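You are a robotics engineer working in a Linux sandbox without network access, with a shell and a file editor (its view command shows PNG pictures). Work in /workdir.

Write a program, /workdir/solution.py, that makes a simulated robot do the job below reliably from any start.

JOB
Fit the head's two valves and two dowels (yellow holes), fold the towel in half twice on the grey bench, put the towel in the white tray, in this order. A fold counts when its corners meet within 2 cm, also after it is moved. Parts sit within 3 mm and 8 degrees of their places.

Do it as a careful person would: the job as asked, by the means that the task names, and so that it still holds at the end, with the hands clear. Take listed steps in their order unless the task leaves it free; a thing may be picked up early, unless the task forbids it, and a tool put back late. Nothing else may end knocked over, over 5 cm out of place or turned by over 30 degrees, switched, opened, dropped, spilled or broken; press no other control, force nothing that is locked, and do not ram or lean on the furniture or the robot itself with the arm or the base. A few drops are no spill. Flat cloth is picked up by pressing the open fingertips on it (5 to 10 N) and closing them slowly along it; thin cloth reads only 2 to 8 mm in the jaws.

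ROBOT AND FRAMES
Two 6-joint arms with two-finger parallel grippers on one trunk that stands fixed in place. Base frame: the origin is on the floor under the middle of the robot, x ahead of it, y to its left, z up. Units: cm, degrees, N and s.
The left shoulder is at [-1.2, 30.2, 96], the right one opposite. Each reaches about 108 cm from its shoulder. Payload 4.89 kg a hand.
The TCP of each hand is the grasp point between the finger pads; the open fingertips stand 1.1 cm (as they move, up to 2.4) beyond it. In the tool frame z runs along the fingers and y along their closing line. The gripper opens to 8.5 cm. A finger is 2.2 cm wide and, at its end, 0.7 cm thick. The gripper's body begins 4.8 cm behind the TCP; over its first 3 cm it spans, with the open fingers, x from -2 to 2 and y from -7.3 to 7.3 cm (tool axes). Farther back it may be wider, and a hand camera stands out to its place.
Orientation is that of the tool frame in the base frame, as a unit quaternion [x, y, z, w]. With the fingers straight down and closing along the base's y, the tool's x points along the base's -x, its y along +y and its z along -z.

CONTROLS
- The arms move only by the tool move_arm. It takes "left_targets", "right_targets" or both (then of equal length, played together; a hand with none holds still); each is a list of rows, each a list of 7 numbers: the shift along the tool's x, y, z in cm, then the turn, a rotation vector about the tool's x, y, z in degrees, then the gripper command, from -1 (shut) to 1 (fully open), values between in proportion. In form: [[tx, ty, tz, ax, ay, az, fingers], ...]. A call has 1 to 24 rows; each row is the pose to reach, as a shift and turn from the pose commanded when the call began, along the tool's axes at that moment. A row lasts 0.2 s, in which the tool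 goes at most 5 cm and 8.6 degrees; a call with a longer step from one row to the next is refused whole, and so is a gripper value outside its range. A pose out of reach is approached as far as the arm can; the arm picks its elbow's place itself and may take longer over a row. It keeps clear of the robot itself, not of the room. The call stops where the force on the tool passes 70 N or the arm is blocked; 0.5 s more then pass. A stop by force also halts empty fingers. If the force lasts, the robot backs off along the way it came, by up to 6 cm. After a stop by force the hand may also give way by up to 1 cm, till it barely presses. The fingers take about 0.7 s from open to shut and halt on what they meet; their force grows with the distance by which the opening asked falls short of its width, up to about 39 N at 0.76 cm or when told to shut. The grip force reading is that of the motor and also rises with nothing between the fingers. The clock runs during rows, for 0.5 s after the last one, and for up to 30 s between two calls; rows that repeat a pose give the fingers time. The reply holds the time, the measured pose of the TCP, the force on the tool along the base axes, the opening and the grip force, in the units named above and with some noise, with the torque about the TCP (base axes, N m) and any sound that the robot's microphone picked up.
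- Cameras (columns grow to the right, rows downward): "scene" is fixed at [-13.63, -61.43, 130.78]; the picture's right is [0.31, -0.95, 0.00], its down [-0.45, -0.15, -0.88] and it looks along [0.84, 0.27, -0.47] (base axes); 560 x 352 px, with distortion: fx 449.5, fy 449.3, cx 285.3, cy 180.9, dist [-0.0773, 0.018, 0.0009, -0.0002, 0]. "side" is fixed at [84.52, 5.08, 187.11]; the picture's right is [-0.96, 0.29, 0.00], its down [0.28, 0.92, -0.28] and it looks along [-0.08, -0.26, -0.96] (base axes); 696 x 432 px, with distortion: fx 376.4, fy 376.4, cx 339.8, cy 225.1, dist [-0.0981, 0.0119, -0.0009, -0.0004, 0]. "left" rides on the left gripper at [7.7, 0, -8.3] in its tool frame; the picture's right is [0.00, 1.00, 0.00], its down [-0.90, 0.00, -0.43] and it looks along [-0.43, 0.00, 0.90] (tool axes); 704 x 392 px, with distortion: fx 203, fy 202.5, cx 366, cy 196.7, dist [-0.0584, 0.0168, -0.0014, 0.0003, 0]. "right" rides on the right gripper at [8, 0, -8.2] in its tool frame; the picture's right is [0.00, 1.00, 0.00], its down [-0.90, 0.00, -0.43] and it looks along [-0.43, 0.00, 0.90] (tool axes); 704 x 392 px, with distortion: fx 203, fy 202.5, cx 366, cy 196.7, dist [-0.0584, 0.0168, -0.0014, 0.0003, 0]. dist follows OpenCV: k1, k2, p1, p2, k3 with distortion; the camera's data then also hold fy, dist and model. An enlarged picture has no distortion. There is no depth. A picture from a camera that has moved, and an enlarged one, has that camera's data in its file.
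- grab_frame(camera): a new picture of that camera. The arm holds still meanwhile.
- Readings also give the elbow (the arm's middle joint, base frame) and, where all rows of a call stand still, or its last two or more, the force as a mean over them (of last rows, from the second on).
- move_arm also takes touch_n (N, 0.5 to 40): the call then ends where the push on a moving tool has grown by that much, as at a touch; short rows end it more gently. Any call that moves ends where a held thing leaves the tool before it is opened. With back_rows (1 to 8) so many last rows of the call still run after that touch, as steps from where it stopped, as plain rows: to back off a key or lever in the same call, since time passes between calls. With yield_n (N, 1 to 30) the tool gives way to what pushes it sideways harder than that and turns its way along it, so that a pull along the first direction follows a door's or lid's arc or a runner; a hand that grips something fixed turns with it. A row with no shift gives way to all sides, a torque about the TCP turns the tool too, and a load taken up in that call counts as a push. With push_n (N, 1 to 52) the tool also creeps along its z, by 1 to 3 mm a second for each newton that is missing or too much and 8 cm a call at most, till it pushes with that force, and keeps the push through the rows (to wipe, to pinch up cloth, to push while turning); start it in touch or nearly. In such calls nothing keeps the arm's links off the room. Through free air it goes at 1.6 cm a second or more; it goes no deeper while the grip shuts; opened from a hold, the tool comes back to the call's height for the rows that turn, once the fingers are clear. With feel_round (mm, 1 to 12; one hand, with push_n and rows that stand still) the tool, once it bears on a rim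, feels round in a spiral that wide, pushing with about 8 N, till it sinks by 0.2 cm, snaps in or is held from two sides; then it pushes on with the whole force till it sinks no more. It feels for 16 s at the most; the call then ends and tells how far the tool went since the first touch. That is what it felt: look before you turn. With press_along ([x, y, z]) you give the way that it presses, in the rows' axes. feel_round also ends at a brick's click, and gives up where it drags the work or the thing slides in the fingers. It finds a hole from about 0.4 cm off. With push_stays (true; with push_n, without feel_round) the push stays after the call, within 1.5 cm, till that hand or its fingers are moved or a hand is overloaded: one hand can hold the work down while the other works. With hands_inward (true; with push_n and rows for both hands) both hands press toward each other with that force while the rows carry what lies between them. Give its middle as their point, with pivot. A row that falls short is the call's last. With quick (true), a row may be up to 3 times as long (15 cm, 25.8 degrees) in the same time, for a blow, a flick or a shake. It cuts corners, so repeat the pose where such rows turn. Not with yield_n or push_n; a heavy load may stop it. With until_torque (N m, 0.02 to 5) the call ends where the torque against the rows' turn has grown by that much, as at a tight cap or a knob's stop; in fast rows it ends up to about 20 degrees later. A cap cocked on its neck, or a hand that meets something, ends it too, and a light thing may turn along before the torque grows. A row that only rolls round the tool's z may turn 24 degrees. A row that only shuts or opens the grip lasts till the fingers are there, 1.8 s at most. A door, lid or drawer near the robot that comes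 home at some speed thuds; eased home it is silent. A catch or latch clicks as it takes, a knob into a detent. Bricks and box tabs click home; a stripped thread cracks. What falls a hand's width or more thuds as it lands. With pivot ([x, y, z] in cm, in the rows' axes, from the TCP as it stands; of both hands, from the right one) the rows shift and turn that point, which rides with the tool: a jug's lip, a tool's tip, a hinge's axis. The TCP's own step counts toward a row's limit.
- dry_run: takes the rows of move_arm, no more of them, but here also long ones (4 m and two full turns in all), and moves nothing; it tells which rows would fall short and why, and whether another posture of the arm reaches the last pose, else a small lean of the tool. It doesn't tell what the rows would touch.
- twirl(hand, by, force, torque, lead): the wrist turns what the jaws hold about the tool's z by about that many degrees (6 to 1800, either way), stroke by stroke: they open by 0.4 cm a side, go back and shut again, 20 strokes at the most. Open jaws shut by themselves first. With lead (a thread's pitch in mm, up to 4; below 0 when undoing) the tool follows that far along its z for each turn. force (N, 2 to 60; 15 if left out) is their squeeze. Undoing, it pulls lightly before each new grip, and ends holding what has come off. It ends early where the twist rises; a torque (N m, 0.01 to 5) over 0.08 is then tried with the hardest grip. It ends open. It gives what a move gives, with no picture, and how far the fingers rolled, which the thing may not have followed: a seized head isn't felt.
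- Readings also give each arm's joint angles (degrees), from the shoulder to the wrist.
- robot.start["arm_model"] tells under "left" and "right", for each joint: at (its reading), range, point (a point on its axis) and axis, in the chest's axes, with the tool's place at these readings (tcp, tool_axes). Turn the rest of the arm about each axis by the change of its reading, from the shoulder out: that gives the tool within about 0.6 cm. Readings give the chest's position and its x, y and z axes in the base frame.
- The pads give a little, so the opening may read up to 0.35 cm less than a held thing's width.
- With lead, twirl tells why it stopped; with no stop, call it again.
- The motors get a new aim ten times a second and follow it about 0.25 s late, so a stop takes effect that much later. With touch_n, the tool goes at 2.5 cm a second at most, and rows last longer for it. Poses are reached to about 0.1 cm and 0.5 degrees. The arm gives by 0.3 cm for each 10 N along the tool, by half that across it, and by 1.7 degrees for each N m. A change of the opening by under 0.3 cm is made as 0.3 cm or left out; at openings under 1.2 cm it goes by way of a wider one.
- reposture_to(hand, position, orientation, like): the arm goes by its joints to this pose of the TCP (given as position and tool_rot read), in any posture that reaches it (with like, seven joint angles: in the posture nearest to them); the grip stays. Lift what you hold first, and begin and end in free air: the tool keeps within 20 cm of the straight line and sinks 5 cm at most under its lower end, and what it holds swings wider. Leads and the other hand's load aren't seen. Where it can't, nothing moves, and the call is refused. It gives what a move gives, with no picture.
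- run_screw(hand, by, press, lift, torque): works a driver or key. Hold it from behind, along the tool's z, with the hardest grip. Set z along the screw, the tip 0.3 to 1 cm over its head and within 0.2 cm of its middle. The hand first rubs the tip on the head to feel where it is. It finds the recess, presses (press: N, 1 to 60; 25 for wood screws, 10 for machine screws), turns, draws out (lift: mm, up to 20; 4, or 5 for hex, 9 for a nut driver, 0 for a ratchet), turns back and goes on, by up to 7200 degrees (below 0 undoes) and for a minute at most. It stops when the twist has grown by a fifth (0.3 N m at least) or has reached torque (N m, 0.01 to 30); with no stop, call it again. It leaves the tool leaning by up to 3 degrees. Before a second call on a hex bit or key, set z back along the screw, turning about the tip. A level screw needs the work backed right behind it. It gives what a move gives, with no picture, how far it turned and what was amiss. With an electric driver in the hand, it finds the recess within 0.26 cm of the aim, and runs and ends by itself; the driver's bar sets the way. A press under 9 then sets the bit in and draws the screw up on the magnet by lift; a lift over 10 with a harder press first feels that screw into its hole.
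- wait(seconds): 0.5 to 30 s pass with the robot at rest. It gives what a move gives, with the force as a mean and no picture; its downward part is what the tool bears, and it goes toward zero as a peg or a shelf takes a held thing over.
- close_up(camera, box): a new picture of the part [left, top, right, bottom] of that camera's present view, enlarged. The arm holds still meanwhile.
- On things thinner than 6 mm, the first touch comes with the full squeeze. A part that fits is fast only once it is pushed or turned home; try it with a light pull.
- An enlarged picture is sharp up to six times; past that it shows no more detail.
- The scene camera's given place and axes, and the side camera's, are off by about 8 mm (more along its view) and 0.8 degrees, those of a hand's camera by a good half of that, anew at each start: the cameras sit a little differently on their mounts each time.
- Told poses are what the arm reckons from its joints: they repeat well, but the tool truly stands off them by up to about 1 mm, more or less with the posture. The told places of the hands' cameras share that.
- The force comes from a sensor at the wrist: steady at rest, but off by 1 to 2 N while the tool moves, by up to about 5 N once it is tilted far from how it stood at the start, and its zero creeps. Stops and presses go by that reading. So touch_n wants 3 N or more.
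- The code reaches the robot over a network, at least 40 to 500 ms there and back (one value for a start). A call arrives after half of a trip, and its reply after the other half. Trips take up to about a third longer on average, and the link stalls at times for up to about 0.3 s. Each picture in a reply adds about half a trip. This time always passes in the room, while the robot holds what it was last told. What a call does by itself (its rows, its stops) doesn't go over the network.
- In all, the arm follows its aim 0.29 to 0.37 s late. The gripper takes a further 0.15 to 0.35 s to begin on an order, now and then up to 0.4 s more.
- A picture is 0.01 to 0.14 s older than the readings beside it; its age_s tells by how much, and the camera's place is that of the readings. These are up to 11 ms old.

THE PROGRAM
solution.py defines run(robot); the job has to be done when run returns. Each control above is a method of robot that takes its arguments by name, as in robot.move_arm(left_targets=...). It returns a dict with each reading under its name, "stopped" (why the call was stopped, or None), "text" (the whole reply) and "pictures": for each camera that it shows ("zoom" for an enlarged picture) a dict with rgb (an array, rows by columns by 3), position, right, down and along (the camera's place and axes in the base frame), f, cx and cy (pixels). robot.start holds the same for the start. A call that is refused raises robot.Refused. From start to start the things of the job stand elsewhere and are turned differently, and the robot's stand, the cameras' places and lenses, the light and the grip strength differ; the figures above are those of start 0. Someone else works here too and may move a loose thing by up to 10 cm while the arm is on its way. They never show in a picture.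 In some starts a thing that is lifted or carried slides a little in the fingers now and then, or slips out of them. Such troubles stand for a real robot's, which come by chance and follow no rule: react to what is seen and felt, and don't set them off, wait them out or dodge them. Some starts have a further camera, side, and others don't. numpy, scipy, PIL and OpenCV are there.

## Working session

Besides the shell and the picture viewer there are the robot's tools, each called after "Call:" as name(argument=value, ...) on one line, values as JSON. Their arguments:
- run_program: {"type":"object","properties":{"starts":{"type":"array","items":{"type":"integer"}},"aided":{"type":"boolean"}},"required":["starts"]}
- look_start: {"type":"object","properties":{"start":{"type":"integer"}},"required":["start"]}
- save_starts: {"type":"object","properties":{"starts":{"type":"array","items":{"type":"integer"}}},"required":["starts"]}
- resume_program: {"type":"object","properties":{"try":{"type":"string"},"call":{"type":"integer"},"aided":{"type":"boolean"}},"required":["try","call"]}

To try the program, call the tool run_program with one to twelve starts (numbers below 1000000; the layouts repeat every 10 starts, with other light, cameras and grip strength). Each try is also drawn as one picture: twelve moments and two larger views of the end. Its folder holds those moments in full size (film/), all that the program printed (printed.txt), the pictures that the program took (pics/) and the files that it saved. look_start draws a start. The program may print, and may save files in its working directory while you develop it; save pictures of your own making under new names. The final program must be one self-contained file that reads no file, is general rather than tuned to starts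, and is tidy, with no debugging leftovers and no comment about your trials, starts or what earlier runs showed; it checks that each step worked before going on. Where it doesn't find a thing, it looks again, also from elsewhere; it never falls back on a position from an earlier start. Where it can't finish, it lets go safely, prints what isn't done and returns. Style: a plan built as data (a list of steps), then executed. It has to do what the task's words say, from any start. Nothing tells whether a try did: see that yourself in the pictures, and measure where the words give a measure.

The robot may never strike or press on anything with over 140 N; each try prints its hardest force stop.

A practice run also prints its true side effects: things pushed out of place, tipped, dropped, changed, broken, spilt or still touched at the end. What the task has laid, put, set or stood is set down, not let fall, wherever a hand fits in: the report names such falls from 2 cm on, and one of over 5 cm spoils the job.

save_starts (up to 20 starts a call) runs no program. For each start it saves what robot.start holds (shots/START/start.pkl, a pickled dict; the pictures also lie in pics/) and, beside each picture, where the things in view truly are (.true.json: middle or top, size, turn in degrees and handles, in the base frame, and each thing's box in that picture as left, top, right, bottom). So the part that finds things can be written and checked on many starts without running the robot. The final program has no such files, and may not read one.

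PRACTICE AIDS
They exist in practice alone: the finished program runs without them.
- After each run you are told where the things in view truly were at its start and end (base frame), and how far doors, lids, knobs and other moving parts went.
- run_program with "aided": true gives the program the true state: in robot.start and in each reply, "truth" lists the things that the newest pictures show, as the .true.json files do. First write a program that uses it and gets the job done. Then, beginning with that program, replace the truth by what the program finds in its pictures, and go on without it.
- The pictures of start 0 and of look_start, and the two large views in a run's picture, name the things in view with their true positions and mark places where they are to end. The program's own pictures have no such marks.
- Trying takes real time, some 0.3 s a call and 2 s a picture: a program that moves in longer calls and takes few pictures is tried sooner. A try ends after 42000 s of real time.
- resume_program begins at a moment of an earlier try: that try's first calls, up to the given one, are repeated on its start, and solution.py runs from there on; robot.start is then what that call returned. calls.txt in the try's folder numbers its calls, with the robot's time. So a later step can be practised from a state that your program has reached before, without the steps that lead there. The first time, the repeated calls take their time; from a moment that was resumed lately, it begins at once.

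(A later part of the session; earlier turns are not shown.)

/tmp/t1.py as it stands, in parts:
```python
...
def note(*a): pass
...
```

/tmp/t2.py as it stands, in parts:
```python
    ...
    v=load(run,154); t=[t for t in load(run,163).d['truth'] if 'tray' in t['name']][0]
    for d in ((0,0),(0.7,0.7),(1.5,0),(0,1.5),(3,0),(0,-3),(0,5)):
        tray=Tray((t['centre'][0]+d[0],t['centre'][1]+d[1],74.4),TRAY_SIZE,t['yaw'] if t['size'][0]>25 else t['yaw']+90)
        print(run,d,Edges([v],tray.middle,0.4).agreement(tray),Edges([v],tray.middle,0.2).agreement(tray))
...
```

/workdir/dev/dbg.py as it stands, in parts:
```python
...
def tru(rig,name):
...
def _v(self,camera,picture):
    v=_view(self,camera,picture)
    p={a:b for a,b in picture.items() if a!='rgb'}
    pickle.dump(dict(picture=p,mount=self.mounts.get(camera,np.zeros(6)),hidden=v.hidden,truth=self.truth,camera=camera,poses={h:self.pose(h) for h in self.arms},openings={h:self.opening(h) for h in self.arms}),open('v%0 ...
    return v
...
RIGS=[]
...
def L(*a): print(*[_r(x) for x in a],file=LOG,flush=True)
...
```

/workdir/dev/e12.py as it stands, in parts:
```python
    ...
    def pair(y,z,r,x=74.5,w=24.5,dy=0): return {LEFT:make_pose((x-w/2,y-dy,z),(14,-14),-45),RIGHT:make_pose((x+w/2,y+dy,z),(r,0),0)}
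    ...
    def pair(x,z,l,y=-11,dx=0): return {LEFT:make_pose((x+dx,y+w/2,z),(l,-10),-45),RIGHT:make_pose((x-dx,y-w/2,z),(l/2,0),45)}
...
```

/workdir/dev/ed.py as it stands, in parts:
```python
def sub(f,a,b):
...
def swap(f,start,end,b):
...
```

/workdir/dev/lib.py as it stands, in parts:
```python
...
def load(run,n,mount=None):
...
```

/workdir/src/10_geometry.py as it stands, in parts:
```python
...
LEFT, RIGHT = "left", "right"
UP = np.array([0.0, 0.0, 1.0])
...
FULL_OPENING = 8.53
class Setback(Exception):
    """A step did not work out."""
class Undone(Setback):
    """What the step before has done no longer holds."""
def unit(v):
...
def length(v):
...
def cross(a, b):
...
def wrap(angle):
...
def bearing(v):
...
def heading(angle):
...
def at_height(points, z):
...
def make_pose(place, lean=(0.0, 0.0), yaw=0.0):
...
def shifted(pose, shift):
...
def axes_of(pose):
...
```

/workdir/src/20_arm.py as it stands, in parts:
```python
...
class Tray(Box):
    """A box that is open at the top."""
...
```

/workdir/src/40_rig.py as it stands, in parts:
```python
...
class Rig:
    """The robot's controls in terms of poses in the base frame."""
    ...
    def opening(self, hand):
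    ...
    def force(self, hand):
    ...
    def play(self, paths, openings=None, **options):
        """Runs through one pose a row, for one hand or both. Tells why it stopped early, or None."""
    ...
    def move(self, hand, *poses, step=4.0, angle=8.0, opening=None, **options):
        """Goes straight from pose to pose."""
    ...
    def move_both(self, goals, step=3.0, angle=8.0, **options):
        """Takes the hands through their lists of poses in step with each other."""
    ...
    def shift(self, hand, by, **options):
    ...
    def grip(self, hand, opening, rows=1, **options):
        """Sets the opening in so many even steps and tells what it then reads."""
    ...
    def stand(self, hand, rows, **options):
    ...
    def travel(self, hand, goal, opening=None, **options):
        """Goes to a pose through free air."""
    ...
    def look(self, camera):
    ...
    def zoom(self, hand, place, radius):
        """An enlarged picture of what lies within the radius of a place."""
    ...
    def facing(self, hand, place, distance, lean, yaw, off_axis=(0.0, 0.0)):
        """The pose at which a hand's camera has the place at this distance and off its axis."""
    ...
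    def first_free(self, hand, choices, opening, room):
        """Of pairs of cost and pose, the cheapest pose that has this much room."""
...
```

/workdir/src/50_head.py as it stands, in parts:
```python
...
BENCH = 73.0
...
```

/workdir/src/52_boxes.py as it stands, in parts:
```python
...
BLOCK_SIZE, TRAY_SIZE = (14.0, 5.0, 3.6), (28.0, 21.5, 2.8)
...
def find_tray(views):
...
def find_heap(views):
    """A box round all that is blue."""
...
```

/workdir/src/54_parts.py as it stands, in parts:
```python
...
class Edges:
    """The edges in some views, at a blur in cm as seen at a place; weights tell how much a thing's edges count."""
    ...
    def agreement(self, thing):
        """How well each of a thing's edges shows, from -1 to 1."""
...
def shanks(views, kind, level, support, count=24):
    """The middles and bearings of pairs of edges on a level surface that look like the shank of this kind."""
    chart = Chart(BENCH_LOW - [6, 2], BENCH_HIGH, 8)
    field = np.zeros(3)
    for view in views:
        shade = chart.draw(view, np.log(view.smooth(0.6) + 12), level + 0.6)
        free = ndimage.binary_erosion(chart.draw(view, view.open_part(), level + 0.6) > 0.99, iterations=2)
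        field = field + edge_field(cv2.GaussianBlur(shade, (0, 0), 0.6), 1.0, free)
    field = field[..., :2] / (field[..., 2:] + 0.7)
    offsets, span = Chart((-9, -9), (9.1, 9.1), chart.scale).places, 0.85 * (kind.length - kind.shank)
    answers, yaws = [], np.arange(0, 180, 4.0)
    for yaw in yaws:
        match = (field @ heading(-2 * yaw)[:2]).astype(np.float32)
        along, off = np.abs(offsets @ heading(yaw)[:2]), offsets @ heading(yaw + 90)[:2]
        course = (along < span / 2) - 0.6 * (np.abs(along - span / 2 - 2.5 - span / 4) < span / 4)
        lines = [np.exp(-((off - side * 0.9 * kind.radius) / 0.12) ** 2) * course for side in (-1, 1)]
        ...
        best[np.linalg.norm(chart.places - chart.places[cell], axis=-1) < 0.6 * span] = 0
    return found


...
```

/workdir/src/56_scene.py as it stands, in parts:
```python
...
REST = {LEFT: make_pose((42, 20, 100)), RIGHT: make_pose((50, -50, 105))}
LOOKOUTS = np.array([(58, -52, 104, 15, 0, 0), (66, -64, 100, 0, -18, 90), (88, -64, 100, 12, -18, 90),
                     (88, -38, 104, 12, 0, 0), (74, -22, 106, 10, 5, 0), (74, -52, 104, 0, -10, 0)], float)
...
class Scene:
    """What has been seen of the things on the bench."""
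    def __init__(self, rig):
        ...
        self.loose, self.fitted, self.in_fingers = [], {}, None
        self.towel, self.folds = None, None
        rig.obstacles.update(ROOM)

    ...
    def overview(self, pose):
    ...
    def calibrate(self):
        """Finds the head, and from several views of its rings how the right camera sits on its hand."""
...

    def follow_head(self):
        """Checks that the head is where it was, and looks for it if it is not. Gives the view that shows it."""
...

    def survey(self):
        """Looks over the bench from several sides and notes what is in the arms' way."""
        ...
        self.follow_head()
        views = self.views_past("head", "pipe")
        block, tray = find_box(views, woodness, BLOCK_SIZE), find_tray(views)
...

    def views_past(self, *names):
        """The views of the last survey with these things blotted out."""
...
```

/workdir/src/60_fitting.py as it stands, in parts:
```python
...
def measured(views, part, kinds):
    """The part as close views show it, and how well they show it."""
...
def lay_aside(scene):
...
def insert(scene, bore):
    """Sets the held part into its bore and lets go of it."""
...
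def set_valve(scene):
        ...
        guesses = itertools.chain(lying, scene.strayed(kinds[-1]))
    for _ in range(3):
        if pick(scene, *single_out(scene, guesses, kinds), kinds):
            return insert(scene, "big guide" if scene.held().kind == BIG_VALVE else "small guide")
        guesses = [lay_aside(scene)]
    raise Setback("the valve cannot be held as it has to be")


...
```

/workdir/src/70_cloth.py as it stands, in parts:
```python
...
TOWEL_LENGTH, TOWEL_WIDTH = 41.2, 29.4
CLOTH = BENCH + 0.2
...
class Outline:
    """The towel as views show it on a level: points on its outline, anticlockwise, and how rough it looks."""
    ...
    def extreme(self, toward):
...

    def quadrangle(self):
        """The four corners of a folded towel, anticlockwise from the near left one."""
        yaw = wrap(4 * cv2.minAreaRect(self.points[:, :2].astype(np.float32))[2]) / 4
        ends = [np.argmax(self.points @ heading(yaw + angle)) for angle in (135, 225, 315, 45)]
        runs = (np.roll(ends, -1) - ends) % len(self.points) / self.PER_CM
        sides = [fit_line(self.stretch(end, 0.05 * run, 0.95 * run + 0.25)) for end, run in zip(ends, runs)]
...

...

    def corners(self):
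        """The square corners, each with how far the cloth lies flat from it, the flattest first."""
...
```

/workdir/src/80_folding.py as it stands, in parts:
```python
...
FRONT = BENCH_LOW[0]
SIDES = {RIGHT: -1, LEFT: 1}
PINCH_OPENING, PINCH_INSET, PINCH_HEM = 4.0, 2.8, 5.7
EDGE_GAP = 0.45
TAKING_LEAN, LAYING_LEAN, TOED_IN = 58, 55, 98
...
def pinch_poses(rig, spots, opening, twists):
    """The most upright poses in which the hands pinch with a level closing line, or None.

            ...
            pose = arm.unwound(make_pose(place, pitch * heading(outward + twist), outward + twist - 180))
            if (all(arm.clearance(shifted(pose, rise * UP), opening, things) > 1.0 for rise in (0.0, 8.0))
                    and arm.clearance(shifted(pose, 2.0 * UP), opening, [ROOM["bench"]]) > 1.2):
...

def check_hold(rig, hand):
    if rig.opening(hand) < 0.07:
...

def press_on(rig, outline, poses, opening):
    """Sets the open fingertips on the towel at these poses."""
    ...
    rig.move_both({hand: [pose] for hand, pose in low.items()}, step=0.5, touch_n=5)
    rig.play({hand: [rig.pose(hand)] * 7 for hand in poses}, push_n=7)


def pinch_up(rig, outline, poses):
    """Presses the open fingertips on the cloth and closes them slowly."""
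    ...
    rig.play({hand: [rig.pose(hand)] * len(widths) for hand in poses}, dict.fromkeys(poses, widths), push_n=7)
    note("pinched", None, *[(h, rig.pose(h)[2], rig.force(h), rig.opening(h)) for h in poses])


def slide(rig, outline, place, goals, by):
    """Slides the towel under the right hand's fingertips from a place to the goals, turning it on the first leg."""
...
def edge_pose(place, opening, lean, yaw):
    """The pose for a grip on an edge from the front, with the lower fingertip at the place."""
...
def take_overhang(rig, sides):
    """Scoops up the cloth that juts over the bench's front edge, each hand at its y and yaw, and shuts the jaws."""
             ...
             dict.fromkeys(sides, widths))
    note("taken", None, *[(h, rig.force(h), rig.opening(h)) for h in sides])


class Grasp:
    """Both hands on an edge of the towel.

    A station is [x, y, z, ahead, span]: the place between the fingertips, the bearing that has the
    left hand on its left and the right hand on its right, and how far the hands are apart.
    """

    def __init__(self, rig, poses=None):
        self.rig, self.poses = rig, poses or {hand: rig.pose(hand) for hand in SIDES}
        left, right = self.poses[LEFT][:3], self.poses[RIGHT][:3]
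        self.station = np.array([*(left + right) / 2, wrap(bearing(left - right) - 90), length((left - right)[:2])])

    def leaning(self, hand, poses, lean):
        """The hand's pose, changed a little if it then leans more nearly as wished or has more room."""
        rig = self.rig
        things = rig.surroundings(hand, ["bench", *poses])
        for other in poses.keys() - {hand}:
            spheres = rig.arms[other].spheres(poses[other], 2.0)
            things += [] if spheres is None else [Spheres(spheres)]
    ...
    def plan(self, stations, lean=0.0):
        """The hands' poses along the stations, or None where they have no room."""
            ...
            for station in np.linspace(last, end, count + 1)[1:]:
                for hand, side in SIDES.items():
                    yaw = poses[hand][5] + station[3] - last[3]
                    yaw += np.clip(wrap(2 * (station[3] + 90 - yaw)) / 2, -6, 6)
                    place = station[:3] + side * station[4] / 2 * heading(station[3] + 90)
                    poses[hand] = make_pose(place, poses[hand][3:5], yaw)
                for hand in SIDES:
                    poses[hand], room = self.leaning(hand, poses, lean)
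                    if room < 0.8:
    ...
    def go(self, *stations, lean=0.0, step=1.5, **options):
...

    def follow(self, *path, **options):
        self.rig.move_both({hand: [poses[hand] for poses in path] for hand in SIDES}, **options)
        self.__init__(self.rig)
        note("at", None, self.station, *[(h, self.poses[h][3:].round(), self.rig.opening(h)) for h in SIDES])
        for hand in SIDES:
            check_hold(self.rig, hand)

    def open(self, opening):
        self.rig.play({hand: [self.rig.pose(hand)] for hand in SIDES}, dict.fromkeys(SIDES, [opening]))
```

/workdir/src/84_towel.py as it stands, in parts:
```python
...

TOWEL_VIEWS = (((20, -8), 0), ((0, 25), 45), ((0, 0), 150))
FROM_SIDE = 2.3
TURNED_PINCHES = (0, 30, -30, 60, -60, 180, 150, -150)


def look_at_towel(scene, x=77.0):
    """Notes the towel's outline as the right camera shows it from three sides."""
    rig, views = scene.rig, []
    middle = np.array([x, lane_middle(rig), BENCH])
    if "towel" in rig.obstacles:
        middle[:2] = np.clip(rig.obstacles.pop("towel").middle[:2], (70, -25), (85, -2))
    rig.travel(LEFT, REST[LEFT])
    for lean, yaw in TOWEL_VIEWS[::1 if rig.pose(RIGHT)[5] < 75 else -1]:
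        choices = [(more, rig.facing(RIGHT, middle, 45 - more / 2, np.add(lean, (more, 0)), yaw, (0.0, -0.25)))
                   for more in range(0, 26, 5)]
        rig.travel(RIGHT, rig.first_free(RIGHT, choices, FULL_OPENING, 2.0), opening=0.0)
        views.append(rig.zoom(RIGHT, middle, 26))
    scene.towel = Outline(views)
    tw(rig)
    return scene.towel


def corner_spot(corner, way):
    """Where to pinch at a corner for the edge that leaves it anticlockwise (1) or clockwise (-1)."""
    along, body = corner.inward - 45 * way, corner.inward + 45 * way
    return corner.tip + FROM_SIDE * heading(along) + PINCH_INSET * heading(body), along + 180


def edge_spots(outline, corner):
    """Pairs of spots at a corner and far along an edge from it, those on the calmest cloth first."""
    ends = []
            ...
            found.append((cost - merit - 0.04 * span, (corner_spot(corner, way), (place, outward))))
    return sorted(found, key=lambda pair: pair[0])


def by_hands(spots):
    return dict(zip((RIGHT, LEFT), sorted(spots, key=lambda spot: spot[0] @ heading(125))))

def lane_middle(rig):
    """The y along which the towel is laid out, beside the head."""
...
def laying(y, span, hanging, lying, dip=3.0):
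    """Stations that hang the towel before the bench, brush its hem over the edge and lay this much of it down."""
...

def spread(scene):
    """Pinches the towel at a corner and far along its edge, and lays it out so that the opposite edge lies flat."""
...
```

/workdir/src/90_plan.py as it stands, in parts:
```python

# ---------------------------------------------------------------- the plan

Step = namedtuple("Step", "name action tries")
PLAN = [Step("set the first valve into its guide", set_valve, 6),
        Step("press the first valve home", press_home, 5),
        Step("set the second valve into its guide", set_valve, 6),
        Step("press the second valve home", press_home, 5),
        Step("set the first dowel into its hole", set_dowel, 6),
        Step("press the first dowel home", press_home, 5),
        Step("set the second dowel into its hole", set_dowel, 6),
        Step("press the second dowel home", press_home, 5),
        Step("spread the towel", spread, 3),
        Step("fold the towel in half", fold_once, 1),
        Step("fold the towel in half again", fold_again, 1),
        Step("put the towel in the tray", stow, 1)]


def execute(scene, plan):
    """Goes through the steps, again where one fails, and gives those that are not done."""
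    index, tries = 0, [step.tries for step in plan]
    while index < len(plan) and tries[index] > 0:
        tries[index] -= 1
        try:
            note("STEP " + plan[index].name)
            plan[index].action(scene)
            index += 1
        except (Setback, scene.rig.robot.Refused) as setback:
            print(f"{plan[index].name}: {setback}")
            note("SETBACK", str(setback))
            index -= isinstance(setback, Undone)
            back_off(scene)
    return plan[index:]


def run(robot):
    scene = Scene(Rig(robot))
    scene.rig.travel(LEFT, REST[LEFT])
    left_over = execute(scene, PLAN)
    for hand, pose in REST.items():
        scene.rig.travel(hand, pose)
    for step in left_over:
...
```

View /tmp/m.png

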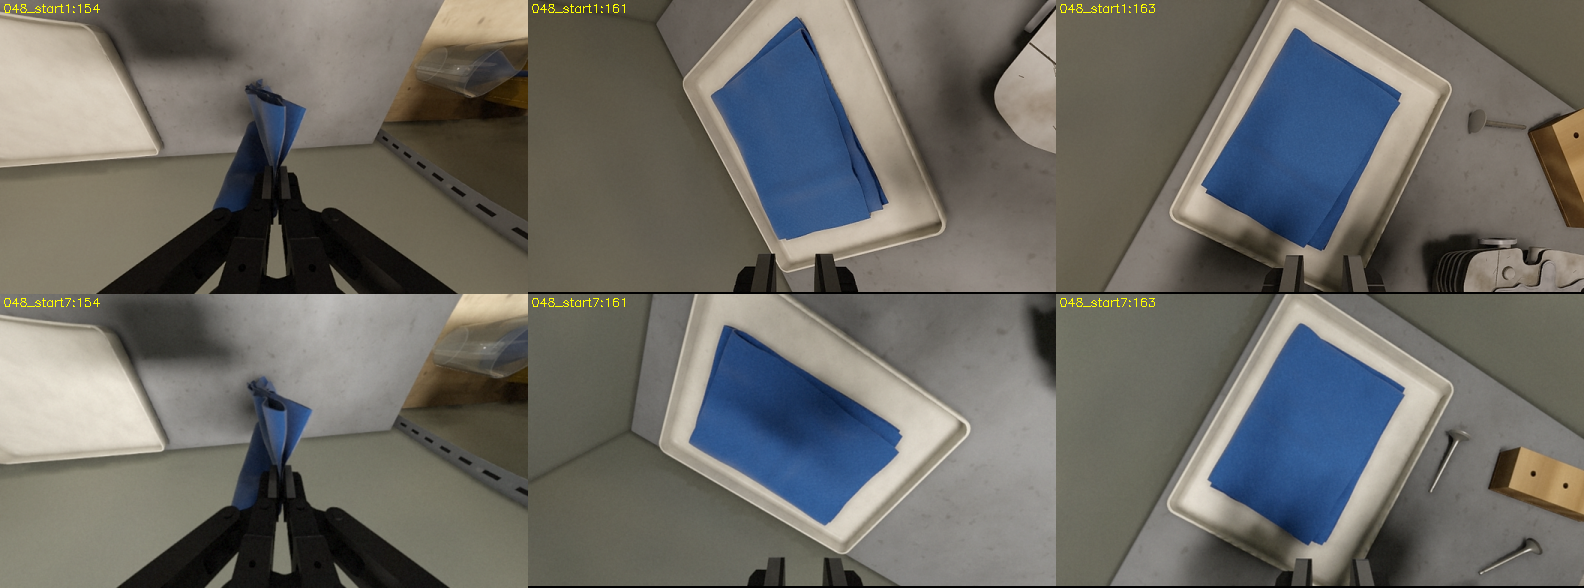

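```bash
cd /workdir && grep -h tray runs/048_start[17]/log.txt | grep -v STEP; python3 - <<'E'
s=open('/tmp/t2.py').read()
s=s.replace("t['centre']","t['c']").replace("    for d in","    t['c']=t.get('top') or t.get('middle') or [v for v in t.values() if isinstance(v,list)][0]; print(t)\n    for d in")
open('/tmp/t2.py','w').write(s)
E
python3 /tmp/t2.py
```

```text
154 358s tray [[96.61, -51.63, 74.4], 91.52] [96.59, -51.68, 74.4]
154 375s tray [[93.51, -57.31, 74.4], 221.87] [97.04, -55.28, 74.4]
{'name': 'white tray', 'top': [96.6, -51.7, 73.4], 'size': [26.8, 20.2], 'yaw': -88.0, 'c': [96.6, -51.7, 73.4]}
048_start1 (0, 0) [0.75 0.77 0.   0.42] [0.74 0.76 0.   0.39]
048_start1 (0.7, 0.7) [0.74 0.48 0.   0.47] [0.69 0.4  0.   0.45]
048_start1 (1.5, 0) [0.69 0.58 0.   0.12] [0.64 0.33 0.   0.04]
048_start1 (0, 1.5) [0.56 0.77 0.   0.48] [0.54 0.76 0.   0.47]
048_start1 (3, 0) [ 0.56  0.64  0.   -0.01] [ 0.49  0.45  0.   -0.  ]
048_start1 (0, -3) [-0.05  0.75  0.    0.12] [-0.02  0.74  0.    0.07]
048_start1 (0, 5) [-0.02  0.76  0.11  0.47] [-0.02  0.75  0.11  0.46]
{'name': 'white tray', 'top': [97.1, -55.2, 73.4], 'size': [26.8, 20.2], 'yaw': -90.0, 'c': [97.1, -55.2, 73.4]}
048_start7 (0, 0) [0.75 0.77 0.   0.48] [0.74 0.76 0.   0.48]
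048_start7 (0.7, 0.7) [0.72 0.66 0.   0.51] [0.66 0.24 0.   0.47]
048_start7 (1.5, 0) [0.68 0.65 0.   0.08] [0.67 0.42 0.   0.02]
048_start7 (0, 1.5) [0.62 0.76 0.01 0.52] [0.58 0.76 0.01 0.52]
048_start7 (3, 0) [0.57 0.68 0.08 0.02] [0.58 0.56 0.06 0.  ]
048_start7 (0, -3) [-0.07  0.76  0.    0.35] [-0.05  0.75  0.    0.35]
048_start7 (0, 5) [-0.04  0.74  0.05  0.5 ] [-0.07  0.73  0.03  0.51]
040 [(10, 'l'), (11, 'r'), (13, 'l'), (14, 'r'), (19, 'r'), (21, 'r'), (23, 'r')]
041 [(46, 'l'), (47, 'r'), (50, 'l'), (51, 'r'), (56, 'r'), (58, 'r'), (60, 'r')]
042 [(35, 'r'), (44, 's'), (47, 's'), (48, 's'), (51, 's'), (53, 's'), (57, 'r')]
043 [(11, 's'), (14, 's'), (15, 's'), (18, 's'), (20, 'r'), (24, 'r')]
044 [(10, 's'), (12, 's'), (13, 's'), (16, 's'), (19, 's'), (22, 'r'), (26, 'r')]
045 [(11, 's'), (14, 's'), (15, 's'), (18, 's'), (23, 'r'), (27, 'r')]
046 [(10, 'r'), (13, 's'), (16, 's'), (17, 's'), (21, 's'), (24, 'r'), (28, 'r')]
047 [(14, 's'), (15, 's'), (18, 'r'), (22, 'r')]
048_start1 (107, 109, 111) [29.76 20.39 29.9  20.52] 0.5024526251421358 [np.float64(0.0), np.float64(0.0), np.float64(0.0), np.float64(0.0)]
048_start7 (107, 109, 111) [29.52 20.48 29.83 20.66] 0.5031319350711364 [np.float64(0.0), np.float64(0.0), np.float64(0.0), np.float64(0.0)]
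048_start1 (136, 138, 140) [20.47 15.2  20.74 14.43] 0.25177253062283494 [np.float64(0.0), np.float64(0.0), np.float64(0.0), np.float64(0.0)]
048_start7 (136, 138, 140) [20.4  14.93 21.   14.61] 0.25103786971424497 [np.float64(0.0), np.float64(0.0), np.float64(0.0), np.float64(0.0)]
048_start1 (161, 163) [21.67 14.1  20.56 15.29] 0.2547191908662778 [np.float64(2.0625), np.float64(0.296875), np.float64(0.0), np.float64(0.0)]
048_start7 (161, 163) [21.66 14.15 20.4  14.97] 0.25205551751081046 [np.float64(0.0), np.float64(0.0), np.float64(0.0), np.float64(0.0)]
048_start1 (52, 54, 56) [25.   20.16 28.94 24.28] 0.4932395136384202 [np.float64(56.609375), np.float64(49.5625), np.float64(39.109375), np.float64(29.140625)]
048_start7 (52, 54, 56) [21.16 18.39 31.65 24.14] 0.4318663532998998 [np.float64(60.3125), np.float64(55.296875), np.float64(48.953125), np.float64(42.59375)]
```

View /tmp/m.png

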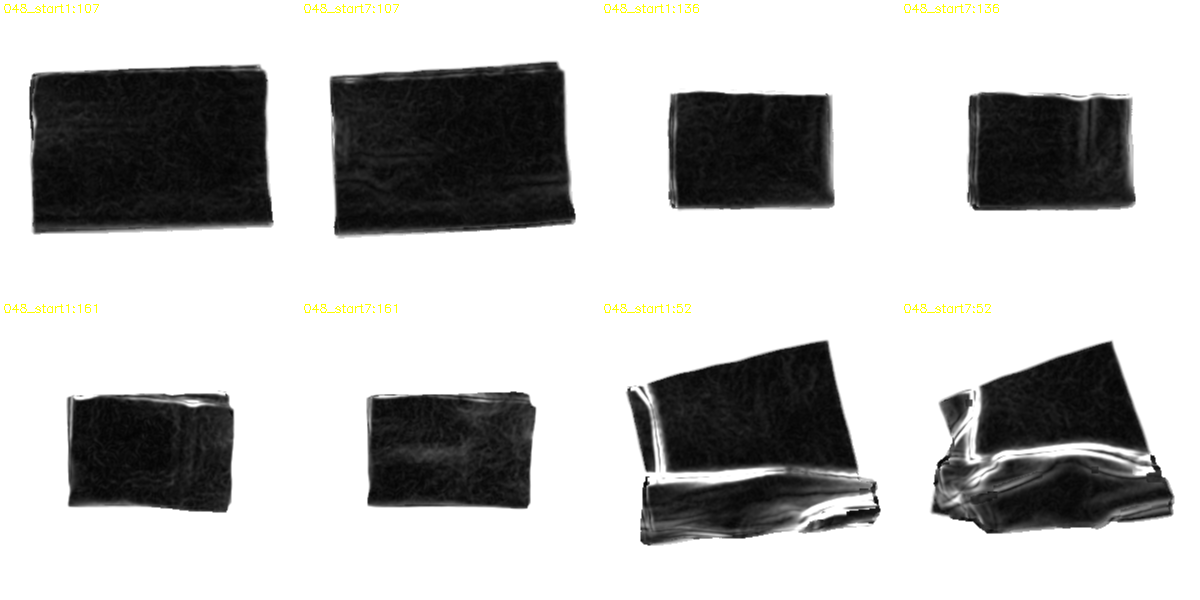

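```bash
cd /workdir
cd dev && python3 - <<'E'
from ed import *
import glob,pickle,numpy as np
o=[pickle.load(open(f,'rb'))['openings']['right'] for f in glob.glob('/workdir/runs/048*/v0[0-3]*.pkl')+glob.glob('/workdir/runs/02[5-8]*/v0[01]*.pkl')]
o=np.array(o); print(np.unique(o[o<0.3],return_counts=True))

sub('src/70_cloth.py','''    def quadrangle(self):
        """The four corners of a folded towel, anticlockwise from the near left one."""
        yaw = wrap(4 * cv2.minAreaRect(self.points[:, :2].astype(np.float32))[2]) / 4
        ends = [np.argmax(self.points @ heading(yaw + angle)) for angle in (135, 225, 315, 45)]
''','''    def quadrangle(self, facing):
        """The four corners of a folded towel, anticlockwise, first those of the side that faces about this way."""
        yaw = facing + wrap(4 * (cv2.minAreaRect(self.points[:, :2].astype(np.float32))[2] - facing)) / 4
        ends = [np.argmax(self.points @ heading(yaw + angle)) for angle in (-45, 45, 135, 225)]
''')
sub('src/70_cloth.py','''    def corners(self):''','''    def rumpled(self):
        """The area of the edges and creases that show over 2 cm inside the outline."""
        inside = ndimage.distance_transform_edt(self.mask) > 2 * self.chart.scale
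        return (self.slope[inside] > 0.3).sum() / self.chart.scale ** 2

    def corners(self):''')
sub('src/70_cloth.py','''    def quadrangle(''','''    def squared(self, tip, outward):
        """Where a corner that points this way would lie if it were neither curled nor round."""
        near = self.points[np.linalg.norm(self.points - tip, axis=1) < 9] - tip
        return tip + sum((near @ heading(outward + side)).max() * heading(outward + side) for side in (-45, 45))

    def quadrangle(''')

f='src/80_folding.py'
sub(f,"for rise in (0.0, 8.0))","for rise in (2.0, 8.0))")
swap(f,'def check_hold','def press_on','''def holds_cloth(rig, hand):
    return rig.asked[hand] == 0.0 and rig.opening(hand) > 0.09


def check_hold(rig, hands):
    for hand in hands:
        if rig.asked[hand] == 0.0 and not holds_cloth(rig, hand):
            raise Setback(f"the {hand} hand has lost the towel")


def open_hands(rig, hands, opening):
    rig.play({hand: [rig.pose(hand)] for hand in hands}, dict.fromkeys(hands, [opening]))


def check_catch(rig, hands):
    """Lets the towel lie unless each of the hands has caught it."""
    if not all(holds_cloth(rig, hand) for hand in hands):
        open_hands(rig, hands, 1.5)
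        raise Setback("the fingers missed the towel")


''')
sub(f,'''    rig.play({hand: [rig.pose(hand)] * 7 for hand in poses}, push_n=7)
''','''    for _ in range(3):
        rig.play({hand: [rig.pose(hand)] * 7 for hand in poses}, push_n=7)
        if min(rig.force(hand)[2] for hand in poses) > 5.0:
            break
''')
sub(f,'''rig.force(h), rig.opening(h)) for h in poses])
''','''rig.force(h), rig.opening(h)) for h in poses])
    check_catch(rig, poses)
''')
sub(f,'''rig.force(h), rig.opening(h)) for h in sides])
''','''rig.force(h), rig.opening(h)) for h in sides])
    check_catch(rig, sides)
''')
swap(f,'class Grasp','    def leaning','''class Grasp:
    """The hands that hold the towel, both or one.

    A station is [x, y, z, ahead, span]: the place between the fingertips, the bearing that has the
    left hand on its left and the right hand on its right, and how far the hands are apart.
    """

    def __init__(self, rig, poses=None):
        self.rig = rig
        self.poses = poses or {hand: rig.pose(hand) for hand in SIDES if holds_cloth(rig, hand)}

    @property
    def station(self):
        middle = np.mean([pose[:3] for pose in self.poses.values()], axis=0)
        across = sum(SIDES[hand] * (pose[:2] - middle[:2]) for hand, pose in self.poses.items())
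        return np.array([*middle, wrap(bearing(across) - 90) if across.any() else 0.0, length(across)])

''')
sub(f,'''                for hand, side in SIDES.items():
                    yaw''','''                for hand in poses:
                    yaw''')
sub(f,"place = station[:3] + side * station[4]","place = station[:3] + SIDES[hand] * station[4]")
sub(f,'''                for hand in SIDES:
                    poses[hand], room''','''                for hand in poses:
                    poses[hand], room''')
swap(f,'    def follow',None,'''    def follow(self, *path, **options):
        self.rig.move_both({hand: [poses[hand] for poses in path] for hand in self.poses}, **options)
        self.poses = {hand: self.rig.pose(hand) for hand in self.poses}
        note("at", None, self.station, *[(h, self.poses[h][3:].round(), self.rig.opening(h)) for h in self.poses])
        check_hold(self.rig, self.poses)


''')

f='src/84_towel.py'
swap(f,'TOWEL_VIEWS','def corner_spot','''TOWEL_VIEWS = (((20, -8), 0), ((0, 25), 45), ((0, 0), 150))
TURNED_PINCHES = (0, 30, -30, 60, -60, 180, 150, -150)
FROM_SIDE = 2.3
# The upper layer is laid this far to the right, since it has the longer way round the next bend.
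ALLOWANCE = 0.45
# By the number of folds: the length of the edge to take next, the towel's depth behind that edge,
# how far behind it the fingers press to slide the towel, and how far it then juts over the bench.
Shape = namedtuple("Shape", "edge depth press overhang")
SHAPES = (Shape(TOWEL_WIDTH, TOWEL_LENGTH, 11.0, 2.0),
          Shape(TOWEL_LENGTH / 2, TOWEL_WIDTH, TOWEL_WIDTH / 2, 2.3),
          Shape(TOWEL_WIDTH / 2, TOWEL_LENGTH / 2, TOWEL_LENGTH / 4, 2.2))


def look_at_towel(scene, place=None, level=CLOTH):
    """Notes the towel's outline as the right camera shows it from three sides."""
    rig, views = scene.rig, []
    rig.travel(LEFT, REST[LEFT])
    middle = at_height(find_heap(scene.look_round()).middle if place is None else place, BENCH)
    for lean, yaw in TOWEL_VIEWS[::1 if rig.pose(RIGHT)[5] < 75 else -1]:
        choices = [(length(more), rig.facing(RIGHT, middle, 45 - more[0] / 2, np.add(lean, more), yaw, (0.0, -0.25)))
                   for more in itertools.product(range(0, 26, 5), range(0, -41, -10))]
        rig.travel(RIGHT, rig.first_free(RIGHT, choices, FULL_OPENING, 2.0), opening=0.0)
        views.append(rig.zoom(RIGHT, middle, 26))
    scene.towel = Outline(views, level)
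    tw(rig)
    return scene.towel


''')
swap(f,'def by_hands','def lane_middle','''def pinch_spots(outline, doubt):
    """Spots for the hands, the best first; with doubt, chance has a say. One hand alone is the last resort."""
    pairs = [(cost - 0.2 * min(corner.reach, 8) + np.random.normal(0.0, doubt), spots)
             for corner in outline.corners()[:4] for cost, spots in edge_spots(outline, corner)]
    for _, spots in sorted(pairs, key=lambda pair: pair[0])[:12]:
        yield dict(zip((RIGHT, LEFT), sorted(spots, key=lambda spot: spot[0] @ heading(125))))
    for corner in outline.corners():
        yield {RIGHT: corner_spot(corner, 1)}
    for toward in range(0, 360, 45):
        yield {RIGHT: (outline.extreme(toward) - 4.0 * heading(toward), toward + 90)}


''')
sub(f,"    return sorted(found, key=lambda pair: pair[0])\n","    return found\n")
sub(f,"from it, those on the calmest cloth first.","from it, with costs that are low on calm cloth.")
swap(f,'def spread(',None,'''def lifting(grasp, y, hanging):
    """Stations that bring the towel past the head and lift it clear of the bench."""
    start = grasp.station
    way = [np.r_[start[:2], max(start[2], BENCH + 10), start[3:]]]
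    if start[1] < y - 15:
        way = [np.r_[start[0], passed, BENCH + 25, start[3:]] for passed in (start[1], y - 5)]
    return [*way, np.r_[FRONT + 8, y, BENCH + hanging + 4, 0.0, start[4]]]


def lay_out(rig, hanging):
    """Lifts the towel, draws it taut between the hands, trails it onto the bench and lets go of it."""
    grasp, y = Grasp(rig), lane_middle(rig)
    if len(grasp.poses) == 1:
        hanging = np.hypot(TOWEL_LENGTH - PINCH_HEM, TOWEL_WIDTH - FROM_SIDE)
    grasp.go(*lifting(grasp, y, hanging), step=2)
    if len(grasp.poses) == 2:
        grasp.go(np.r_[grasp.station[:4], 26], step=0.2, touch_n=3)
    way = laying(y, max(grasp.station[4] - 0.5, 0.0), hanging, 18, 5.0)
    grasp.go(*way, np.r_[way[-1][:2], BENCH + 4.5, way[-1][3:]])
    open_hands(rig, grasp.poses, 4.0)
    grasp.go(grasp.station + [0, 0, 8, 0, 0])


def near_edge(outline):
    """The left and right corner of the spread towel's near edge."""
    corners = outline.corners() if outline.area > 0.53 * TOWEL_LENGTH * TOWEL_WIDTH else []
    note("corners", None, outline.area / 1211, [(c.tip[:2], round(c.inward), float(c.reach)) for c in outline.corners()])
    for left, right in itertools.permutations(corners, 2):
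        edge = right.tip - left.tip
        if (min(left.reach, right.reach) > 5 and abs(length(edge) - TOWEL_WIDTH) < 1.0
                and outline.run(left, right, 1) < TOWEL_WIDTH + 3 and abs(wrap(bearing(edge) + 90)) < 45):
            return left.tip, right.tip
    raise Setback("the towel's near edge does not lie flat")


def packet(outline, shape, facing):
    """The corners of the folded towel, if it is neat and has this shape behind the side that faces this way."""
    corners = outline.quadrangle(facing)
    sides = np.roll(corners, -1, axis=0) - corners
    excess = np.linalg.norm(sides, axis=1) - [shape.edge, shape.depth] * 2
    ragged = np.max([(outline.points - corner) @ cross(unit(side), UP) for corner, side in zip(corners, sides)], axis=0)
    note("packet", None, corners[:, :2], excess, ragged.min(), ragged.max(), outline.rumpled())
    if np.abs(excess).max() > 1.3 or np.abs(ragged).max() > 1.3 or outline.rumpled() > 3.0:
        raise Setback("the towel's corners do not meet")
    return corners


def check_towel(scene, folds):
    """The left and right corner of the edge to take next, if the towel lies as it should with so many folds."""
    outline = scene.towel or look_at_towel(scene)
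    scene.folds = None
    corners = packet(outline, SHAPES[folds], scene.facing) if folds else near_edge(outline)
    scene.folds = folds
    return corners[:2]


def spread(scene):
    """Pinches the towel at a corner and far along its edge, and lays it out so that the opposite edge lies flat."""
    rig, outline = scene.rig, scene.towel or look_at_towel(scene)
    for name in ("loose", "towel"):
        rig.obstacles.pop(name, None)
    scene.towel, scene.spreads = None, scene.spreads + 1
    y, hanging = lane_middle(rig), TOWEL_LENGTH - PINCH_HEM
    for spots in pinch_spots(outline, np.clip(0.1 * (scene.spreads - 2), 0.0, 0.3)):
        poses = pinch_poses(rig, spots, PINCH_OPENING, TURNED_PINCHES)
        note("spots", None, spots, poses)
        grasp = poses and Grasp(rig, poses)
        if grasp and grasp.plan(lifting(grasp, y, hanging)):
            break
    else:
        raise Setback("the hands cannot get at the towel")
    pinch_up(rig, outline, poses)
    lay_out(rig, hanging)
    look_at_towel(scene, (72.0, y))
    check_towel(scene, 0)


def edge_to_take(scene, folds):
    if scene.folds != folds:
        raise Undone("the towel has to be laid out anew")
    return check_towel(scene, folds)


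def take_edge(scene, left, right, grips):
    """Slides the edge between two corners over the bench's front edge and grips it, each hand at its y and yaw."""
    rig, outline, shape = scene.rig, scene.towel, SHAPES[scene.folds]
    y, inward = lane_middle(rig), wrap(bearing(right - left) + 90)
    goals = [np.array([FRONT - shape.overhang + shape.press, y])]
    if abs(inward) > 25:
        goals.insert(0, np.array([FRONT + 17, y + 2]))
    scene.towel = None
    slide(rig, outline, (left + right) / 2 + shape.press * heading(inward), goals, -inward)
    scene.facing = 180
    take_overhang(rig, {hand: (y + aside, yaw) for hand, (aside, yaw) in grips.items()})
    HOOK("taken")
    scene.folds = None


def edge_poses(left, right, span, inset, height):
    """The hands' poses over the edge between two corners."""
    along = heading(bearing(right - left))
    middle = at_height((left + right) / 2 + ALLOWANCE * along + inset * cross(UP, along), BENCH + height)
    return {hand: edge_pose(middle - side * span / 2 * along, 0.0, LAYING_LEAN, -side * TOED_IN)
            for hand, side in SIDES.items()}


def align_left_camera(rig, left, right):
    """Corrects the left camera's place by a corner that the right one has measured."""
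    rig.travel(RIGHT, REST[RIGHT])
    rig.travel(LEFT, edge_poses(left, right, TOWEL_WIDTH - 2 * FROM_SIDE, 6.5, 7.0)[LEFT], opening=0.0)
    view = rig.look(LEFT)
    outline, outward = Outline([view]), bearing(left - right) + 45
    error = left - outline.squared(outline.extreme(outward), outward)
    if length(error) < 2.0:
        rig.mounts[LEFT][:3] += error @ view.axes
    rig.travel(LEFT, REST[LEFT])
    note("left mount", None, rig.mounts[LEFT])


def lower_corners(rig):
    """The left and right corner of the edge that lies below the hands."""
    left, right = (Outline([rig.look(hand)]) for hand in (LEFT, RIGHT))
    tips = left.extreme(135), right.extreme(225)
    outward = bearing(tips[0] - tips[1]) + 90
    return np.array([left.squared(tips[0], outward - 45), right.squared(tips[1], outward + 45)])


def fold(scene, folds):
    """Takes an edge of the towel that has so many folds, lays the opposite one down and brings the first onto it."""
    rig, shape = scene.rig, SHAPES[folds]
    left, right = edge_to_take(scene, folds)
    if not folds:
        align_left_camera(rig, left, right)
    y, span, held = lane_middle(rig), length(right - left) - 2 * FROM_SIDE, shape.overhang - EDGE_GAP
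    take_edge(scene, left, right, {hand: (side * span / 2, -side * TOED_IN) for hand, side in SIDES.items()})
    grasp, way = Grasp(rig), laying(y, span, shape.depth - held, shape.depth / 2)
    expected = at_height([(FRONT + 5, y + side * shape.edge / 2) for side in (1, -1)], CLOTH)
    for _ in range(2):
        grasp.go(grasp.station + [3, 0, 10, 0, 0], way[0] + [6, 0, 0, 0, 0], *way[:2], lean=25)
        grasp.go(*way[2:], lean=25, step=1.0)
        grasp.follow(edge_poses(*expected, span, held + 5.5, 7.0), step=1.0)
        tips = lower_corners(rig)
        note("tips", None, tips)
        tw(rig)
        if np.abs(tips - expected).max() < 4.0 and abs(length(tips[0] - tips[1]) - shape.edge) < 2.0:
            break
    else:
        raise Setback("the towel's lower edge does not lie where it should")
    inset = held + 0.1 + 0.25 * folds
    grasp.follow(edge_poses(*tips, span, inset + 1.4, 3.0), edge_poses(*tips, span, inset, 1.5), step=0.5)
    open_hands(rig, SIDES, 1.3)
    grasp.follow(*({hand: shifted(pose, back) for hand, pose in grasp.poses.items()}
                   for back in ((-4, 0, 0.5), (-7, 0, 5))), step=0.7)
    scene.facing = 90
    look_at_towel(scene, (FRONT + 5 + shape.depth / 4, y))
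    check_towel(scene, folds + 1)


# ---------------------------------------------------------------- putting the towel away

CARRIED = SHAPES[2].depth - SHAPES[2].overhang + EDGE_GAP
OFF_MIDDLE = 1.4


def over_tray(rig, beyond, height):
    """The pose of the carrying hand this far past the tray's left rim and above its floor."""
    tray = rig.obstacles["tray"]
    ahead = wrap(2 * (tray.yaw + 90)) / 2
    place = tray.middle + (TRAY_SIZE[0] / 2 - beyond) * heading(ahead + 90) - OFF_MIDDLE * heading(ahead)
    place[2] = BENCH + Tray.FLOOR + height
    choices = [(tilt + 3 * abs(toe), make_pose(place, tilt * heading(ahead - 90) + toe * heading(ahead), ahead))
               for tilt in range(-10, 41, 5) for toe in range(-16, 25, 2)]
    return rig.first_free(RIGHT, choices, 2.0, min(1.5, height / 3))


def carry(rig, poses, step):
    rig.move(RIGHT, *poses, step=step)
    note("carry", None, poses[-1], rig.opening(RIGHT))
    check_hold(rig, [RIGHT])


def bring_to_rim(rig):
    """Trails the hanging towel up to the tray's left rim, anew if the tray is no longer where it was."""
    for _ in range(3):
        carry(rig, [over_tray(rig, -21, CARRIED + 3)], 1.3)
        carry(rig, [over_tray(rig, *spot) for spot in np.linspace((-17, CARRIED - 1), (-2, 9), 3)], 1.0)
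        tray = rig.obstacles["tray"]
        shown = Edges([rig.look(RIGHT)], tray.middle, 0.2).agreement(tray)
        note("tray", None, shown)
        if sorted(shown)[1] > 0.2:
            return
        views = []
        for beyond in (-2, 7, 16):
            carry(rig, [over_tray(rig, beyond, CARRIED + 10)], 1.3)
            views.append(rig.look(RIGHT))
        rig.obstacles["tray"] = find_tray(views) or tray
        note("refound", None, tray.middle, rig.obstacles["tray"].middle, rig.obstacles["tray"].yaw)
    raise Setback("the tray is not to be seen")


def stow(scene):
    """Takes the folded towel by its short closed side and draws it over the rim into the tray."""
    rig, end = scene.rig, (TRAY_SIZE[0] - SHAPES[2].depth) / 2 + CARRIED - 1.5
    take_edge(scene, *edge_to_take(scene, 2), {RIGHT: (-OFF_MIDDLE, 90)})
    peeling = (((1, 0, 2), 25), ((4, 0, 5), 0), ((12, 0, CARRIED - 3), 0), ((12, 0, CARRIED + 4), 0))
    carry(rig, [make_pose(rig.pose(RIGHT)[:3] + shift, (lean, 0), 90) for shift, lean in peeling], 1.3)
    bring_to_rim(rig)
    carry(rig, [over_tray(rig, *spot) for spot in ((2, 9), (6, 9), (9.5, 7), (13, 5), (17, 3.4), (end, 1.8))], 1.0)
    rig.grip(RIGHT, 1.6)
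    carry(rig, [over_tray(rig, *spot) for spot in ((end + 1, 3), (end + 2, 3.5), (end + 2, 8))], 0.7)
    tray = rig.obstacles["tray"]
    corners = packet(look_at_towel(scene, tray.middle, CLOTH + Tray.FLOOR + 0.4), SHAPES[2], -90)
    if (np.abs((corners - tray.middle) @ tray.axes) > tray.half).any():
        raise Setback("the towel does not lie within the tray")


def put_towel_down(scene):
    """Gets the hands clear after a setback, and lays the towel on the bench if they still hold it."""
    rig = scene.rig
    rig.stand(RIGHT, 3)
    free = [hand for hand in (LEFT, RIGHT) if not holds_cloth(rig, hand)]
    for hand in free:
        for _ in range(2):
            if rig.pose(hand)[2] < BENCH + 4:
                rig.shift(hand, 2.0 * UP - 5.0 * axes_of(rig.pose(hand))[:, 2], step=1.0)
        if len(free) == 1:
            rig.travel(hand, REST[hand])
    if len(free) < 2:
        scene.towel = scene.folds = None
        lay_out(rig, TOWEL_LENGTH - 2.0)


''')
f='src/56_scene.py'
sub(f,"        self.towel, self.folds = None, None\n","        self.towel, self.folds, self.facing, self.spreads = None, None, 180, 0\n")
swap(f,'    def survey(self):','        views = self.views_past("head", "pipe")','''    def look_round(self):
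        """Looks over the bench from several sides."""
        if self.head is None:
            self.calibrate()
        self.views = [self.overview(pose) for pose in LOOKOUTS]
        self.follow_head()
        return self.views

    def survey(self):
        """Notes what stands on the bench and is in the arms' way."""
        obstacles = self.rig.obstacles
        self.look_round()
''')
open('/workdir/src/90_plan.py','w').write('''# ---------------------------------------------------------------- the plan

Step = namedtuple("Step", "name action recovery tries")
PLAN = [Step("set the first valve into its guide", set_valve, back_off, 6),
        Step("press the first valve home", press_home, back_off, 5),
        Step("set the second valve into its guide", set_valve, back_off, 6),
        Step("press the second valve home", press_home, back_off, 5),
        Step("set the first dowel into its hole", set_dowel, back_off, 6),
        Step("press the first dowel home", press_home, back_off, 5),
        Step("set the second dowel into its hole", set_dowel, back_off, 6),
        Step("press the second dowel home", press_home, back_off, 5),
        Step("spread the towel", spread, put_towel_down, 16),
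        Step("fold the towel in half", functools.partial(fold, folds=0), put_towel_down, 14),
        Step("fold the towel in half again", functools.partial(fold, folds=1), put_towel_down, 10),
        Step("put the towel in the tray", stow, put_towel_down, 7)]


def attempt(scene, name, action):
    """Runs an action, and gives what went wrong in it, or None."""
    try:
        action(scene)
    except (Setback, scene.rig.robot.Refused, ValueError, LookupError, cv2.error) as setback:
        print(f"{name}: {setback}")
        note("SETBACK", None, repr(setback), trace(setback))
        return setback
    return None


def execute(scene, plan):
    """Goes through the steps, again where one fails and back where one is undone. Gives those that are not done."""
    index, tries = 0, [step.tries for step in plan]
    while index < len(plan) and tries[index] > 0:
        step = plan[index]
        tries[index] -= 1
        note("STEP " + step.name)
        setback = attempt(scene, step.name, step.action)
        if setback is None:
            index += 1
            continue
        index -= isinstance(setback, Undone)
        for _ in range(3):
            if attempt(scene, "get clear", step.recovery) is None:
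                break
    return plan[index:]


def rest(scene):
    """Lays down a part that is still in the fingers, and takes the hands away from the bench."""
    if scene.held():
        lay_aside(scene)
    for hand, pose in REST.items():
        scene.rig.travel(hand, pose)


def run(robot):
    scene = Scene(Rig(robot))
    attempt(scene, "make room", lambda scene: scene.rig.travel(LEFT, REST[LEFT]))
    left_over = execute(scene, PLAN)
    attempt(scene, "clear the hands", rest)
    for step in left_over:
        print("not done:", step.name)
''')
open('/workdir/dev/common.py','a').write('''
def trace(e):
    import traceback
    return '' if isinstance(e,Setback) else ''.join(traceback.format_tb(e.__traceback__)[-3:])
def tw(rig,tag=''):
    t=tru(rig,'towel')
    if not t: return
    t=t[0]; C=np.array(t['own_corners']); d=np.linalg.norm(C[:,None]-C,axis=2).max()
    L('  TOWEL',tag,C,t['lies_open'],t['top_z'],*(['SPREAD',d] if d<9 else [])); return C
def HOOK(tag):
    rig=RIGS[-1]
    if rig.truth: rig.look('scene'); tw(rig,tag)
def few(plan,*tries): return [s._replace(tries=t) for s,t in zip(plan,tries)]
''')
open('/workdir/dev/e33.py','w').write('''def run(robot):
    scene=Scene(Rig(robot)); scene.rig.travel(LEFT,REST[LEFT]); scene.survey()
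    L('CAL',scene.head.holes,scene.rig.mounts[RIGHT],scene.rig.obstacles['tray'].middle,scene.rig.obstacles['tray'].yaw)
    look_at_towel(scene,scene.rig.obstacles['towel'].middle)
    execute(scene,few(PLAN[8:],4,1,1,1))
''')
E
cd .. && ./build.sh e33 && cat > dev/lg.sh <<'E'
#!/bin/sh
# lg.sh RUN [pattern]
for d in /workdir/runs/$1*; do echo "== $(basename $d)"; grep -E "${2:-TOWEL|tips|SETBACK|corners|pinched|packet|tray \[|refound|no room|   \[}" $d/log.txt | tr -d "[]'" | sed 's/, /,/g' | cut -c1-${W:-170}; done
E
chmod +x dev/lg.sh
```

```text
(array([0.]), array([266]))
```

Call:
run_program(starts=[4,2], aided=true)

```text
start 4: the program ran to its end; ended at 325 s after 126 calls; force stops 0; side effects: none; picture: runs/049_start4/film.png
truly, at the start (base frame, cm): scraped cylinder head middle [68.7, -32.7, 78.0], turned 25.0 degrees; big lapped valve middle [78.5, -69.7, 73.8], turned 129.0 degrees; small lapped valve middle [70.9, -66.8, 73.7], turned -114.0 degrees; dowel sleeve middle [66.5, -54.1, 77.6], turned -72.0 degrees; dowel sleeve middle [67.5, -57.3, 77.6], turned -72.0 degrees; towel middle [80.1, -4.1, 75.0], its own corners [[80.7, -8.8, 73.1], [91.7, -9.0, 76.1], [86.3, 2.3, 73.1], [65.4, 0.1, 73.1]], 32% lying open; grey bench top [83.4, -28.8, 73.0], turned -90.0 degrees; white tray top [96.7, -55.9, 73.4], turned -91.0 degrees; valve block middle [71.6, -54.3, 75.2], turned -72.0 degrees
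truly, at the end (base frame, cm): scraped cylinder head middle [68.7, -32.7, 78.0], turned 25.0 degrees; big lapped valve middle [78.5, -69.7, 73.8], turned 129.0 degrees; small lapped valve middle [70.9, -66.8, 73.7], turned -114.0 degrees; dowel sleeve middle [66.5, -54.1, 77.6], turned -72.0 degrees; dowel sleeve middle [67.5, -57.3, 77.6], turned -72.0 degrees; towel middle [82.9, -1.3, 74.4], its own corners [[79.9, 16.1, 73.7], [77.5, 7.2, 73.1], [75.8, -18.6, 73.2], [82.4, -11.5, 73.2]], 33% lying open; grey bench top [83.4, -28.8, 73.0], turned -90.0 degrees; white tray top [96.7, -55.9, 73.4], turned -91.0 degrees
spread the towel: the towel's near edge does not lie flat
spread the towel: the towel's near edge does not lie flat
spread the towel: the left hand has no room at [76.  9. 80.]
spread the towel: the towel's near edge does not lie flat

start 2: the program ran to its end; ended at 179 s after 75 calls; force stops 0; side effects: none; picture: runs/049_start2/film.png
truly, at the start (base frame, cm): scraped cylinder head middle [67.6, -44.4, 78.0], turned 116.0 degrees; big lapped valve middle [80.9, -67.0, 73.8], turned -42.0 degrees; small lapped valve middle [57.9, -70.1, 73.4], turned 103.0 degrees; dowel sleeve middle [69.0, -61.5, 77.6], turned -89.0 degrees; dowel sleeve middle [69.1, -64.9, 77.6], turned -89.0 degrees; towel middle [80.0, -12.6, 75.0], its own corners [[78.7, -17.0, 73.1], [86.2, -21.5, 74.8], [89.7, -5.8, 73.1], [68.3, 0.0, 73.1]], 33% lying open; grey bench top [83.4, -28.8, 73.0], turned -90.0 degrees; white tray top [95.7, -53.8, 73.4], turned -90.0 degrees; valve block middle [73.8, -63.1, 75.2], turned -89.0 degrees
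truly, at the end (base frame, cm): scraped cylinder head middle [67.6, -44.4, 78.0], turned 116.0 degrees; big lapped valve middle [80.9, -67.0, 73.8], turned -42.0 degrees; small lapped valve middle [57.9, -70.1, 73.4], turned 103.0 degrees; towel middle [69.5, -9.2, 72.7], its own corners [[57.0, 5.1, 66.9], [56.4, -23.8, 67.2], [79.2, -23.6, 74.5], [78.7, 5.0, 74.3]], 61% lying open; grey bench top [83.4, -28.8, 73.0], turned -90.0 degrees; white tray top [95.7, -53.8, 73.4], turned -90.0 degrees
fold the towel in half: the fingers missed the towel
```

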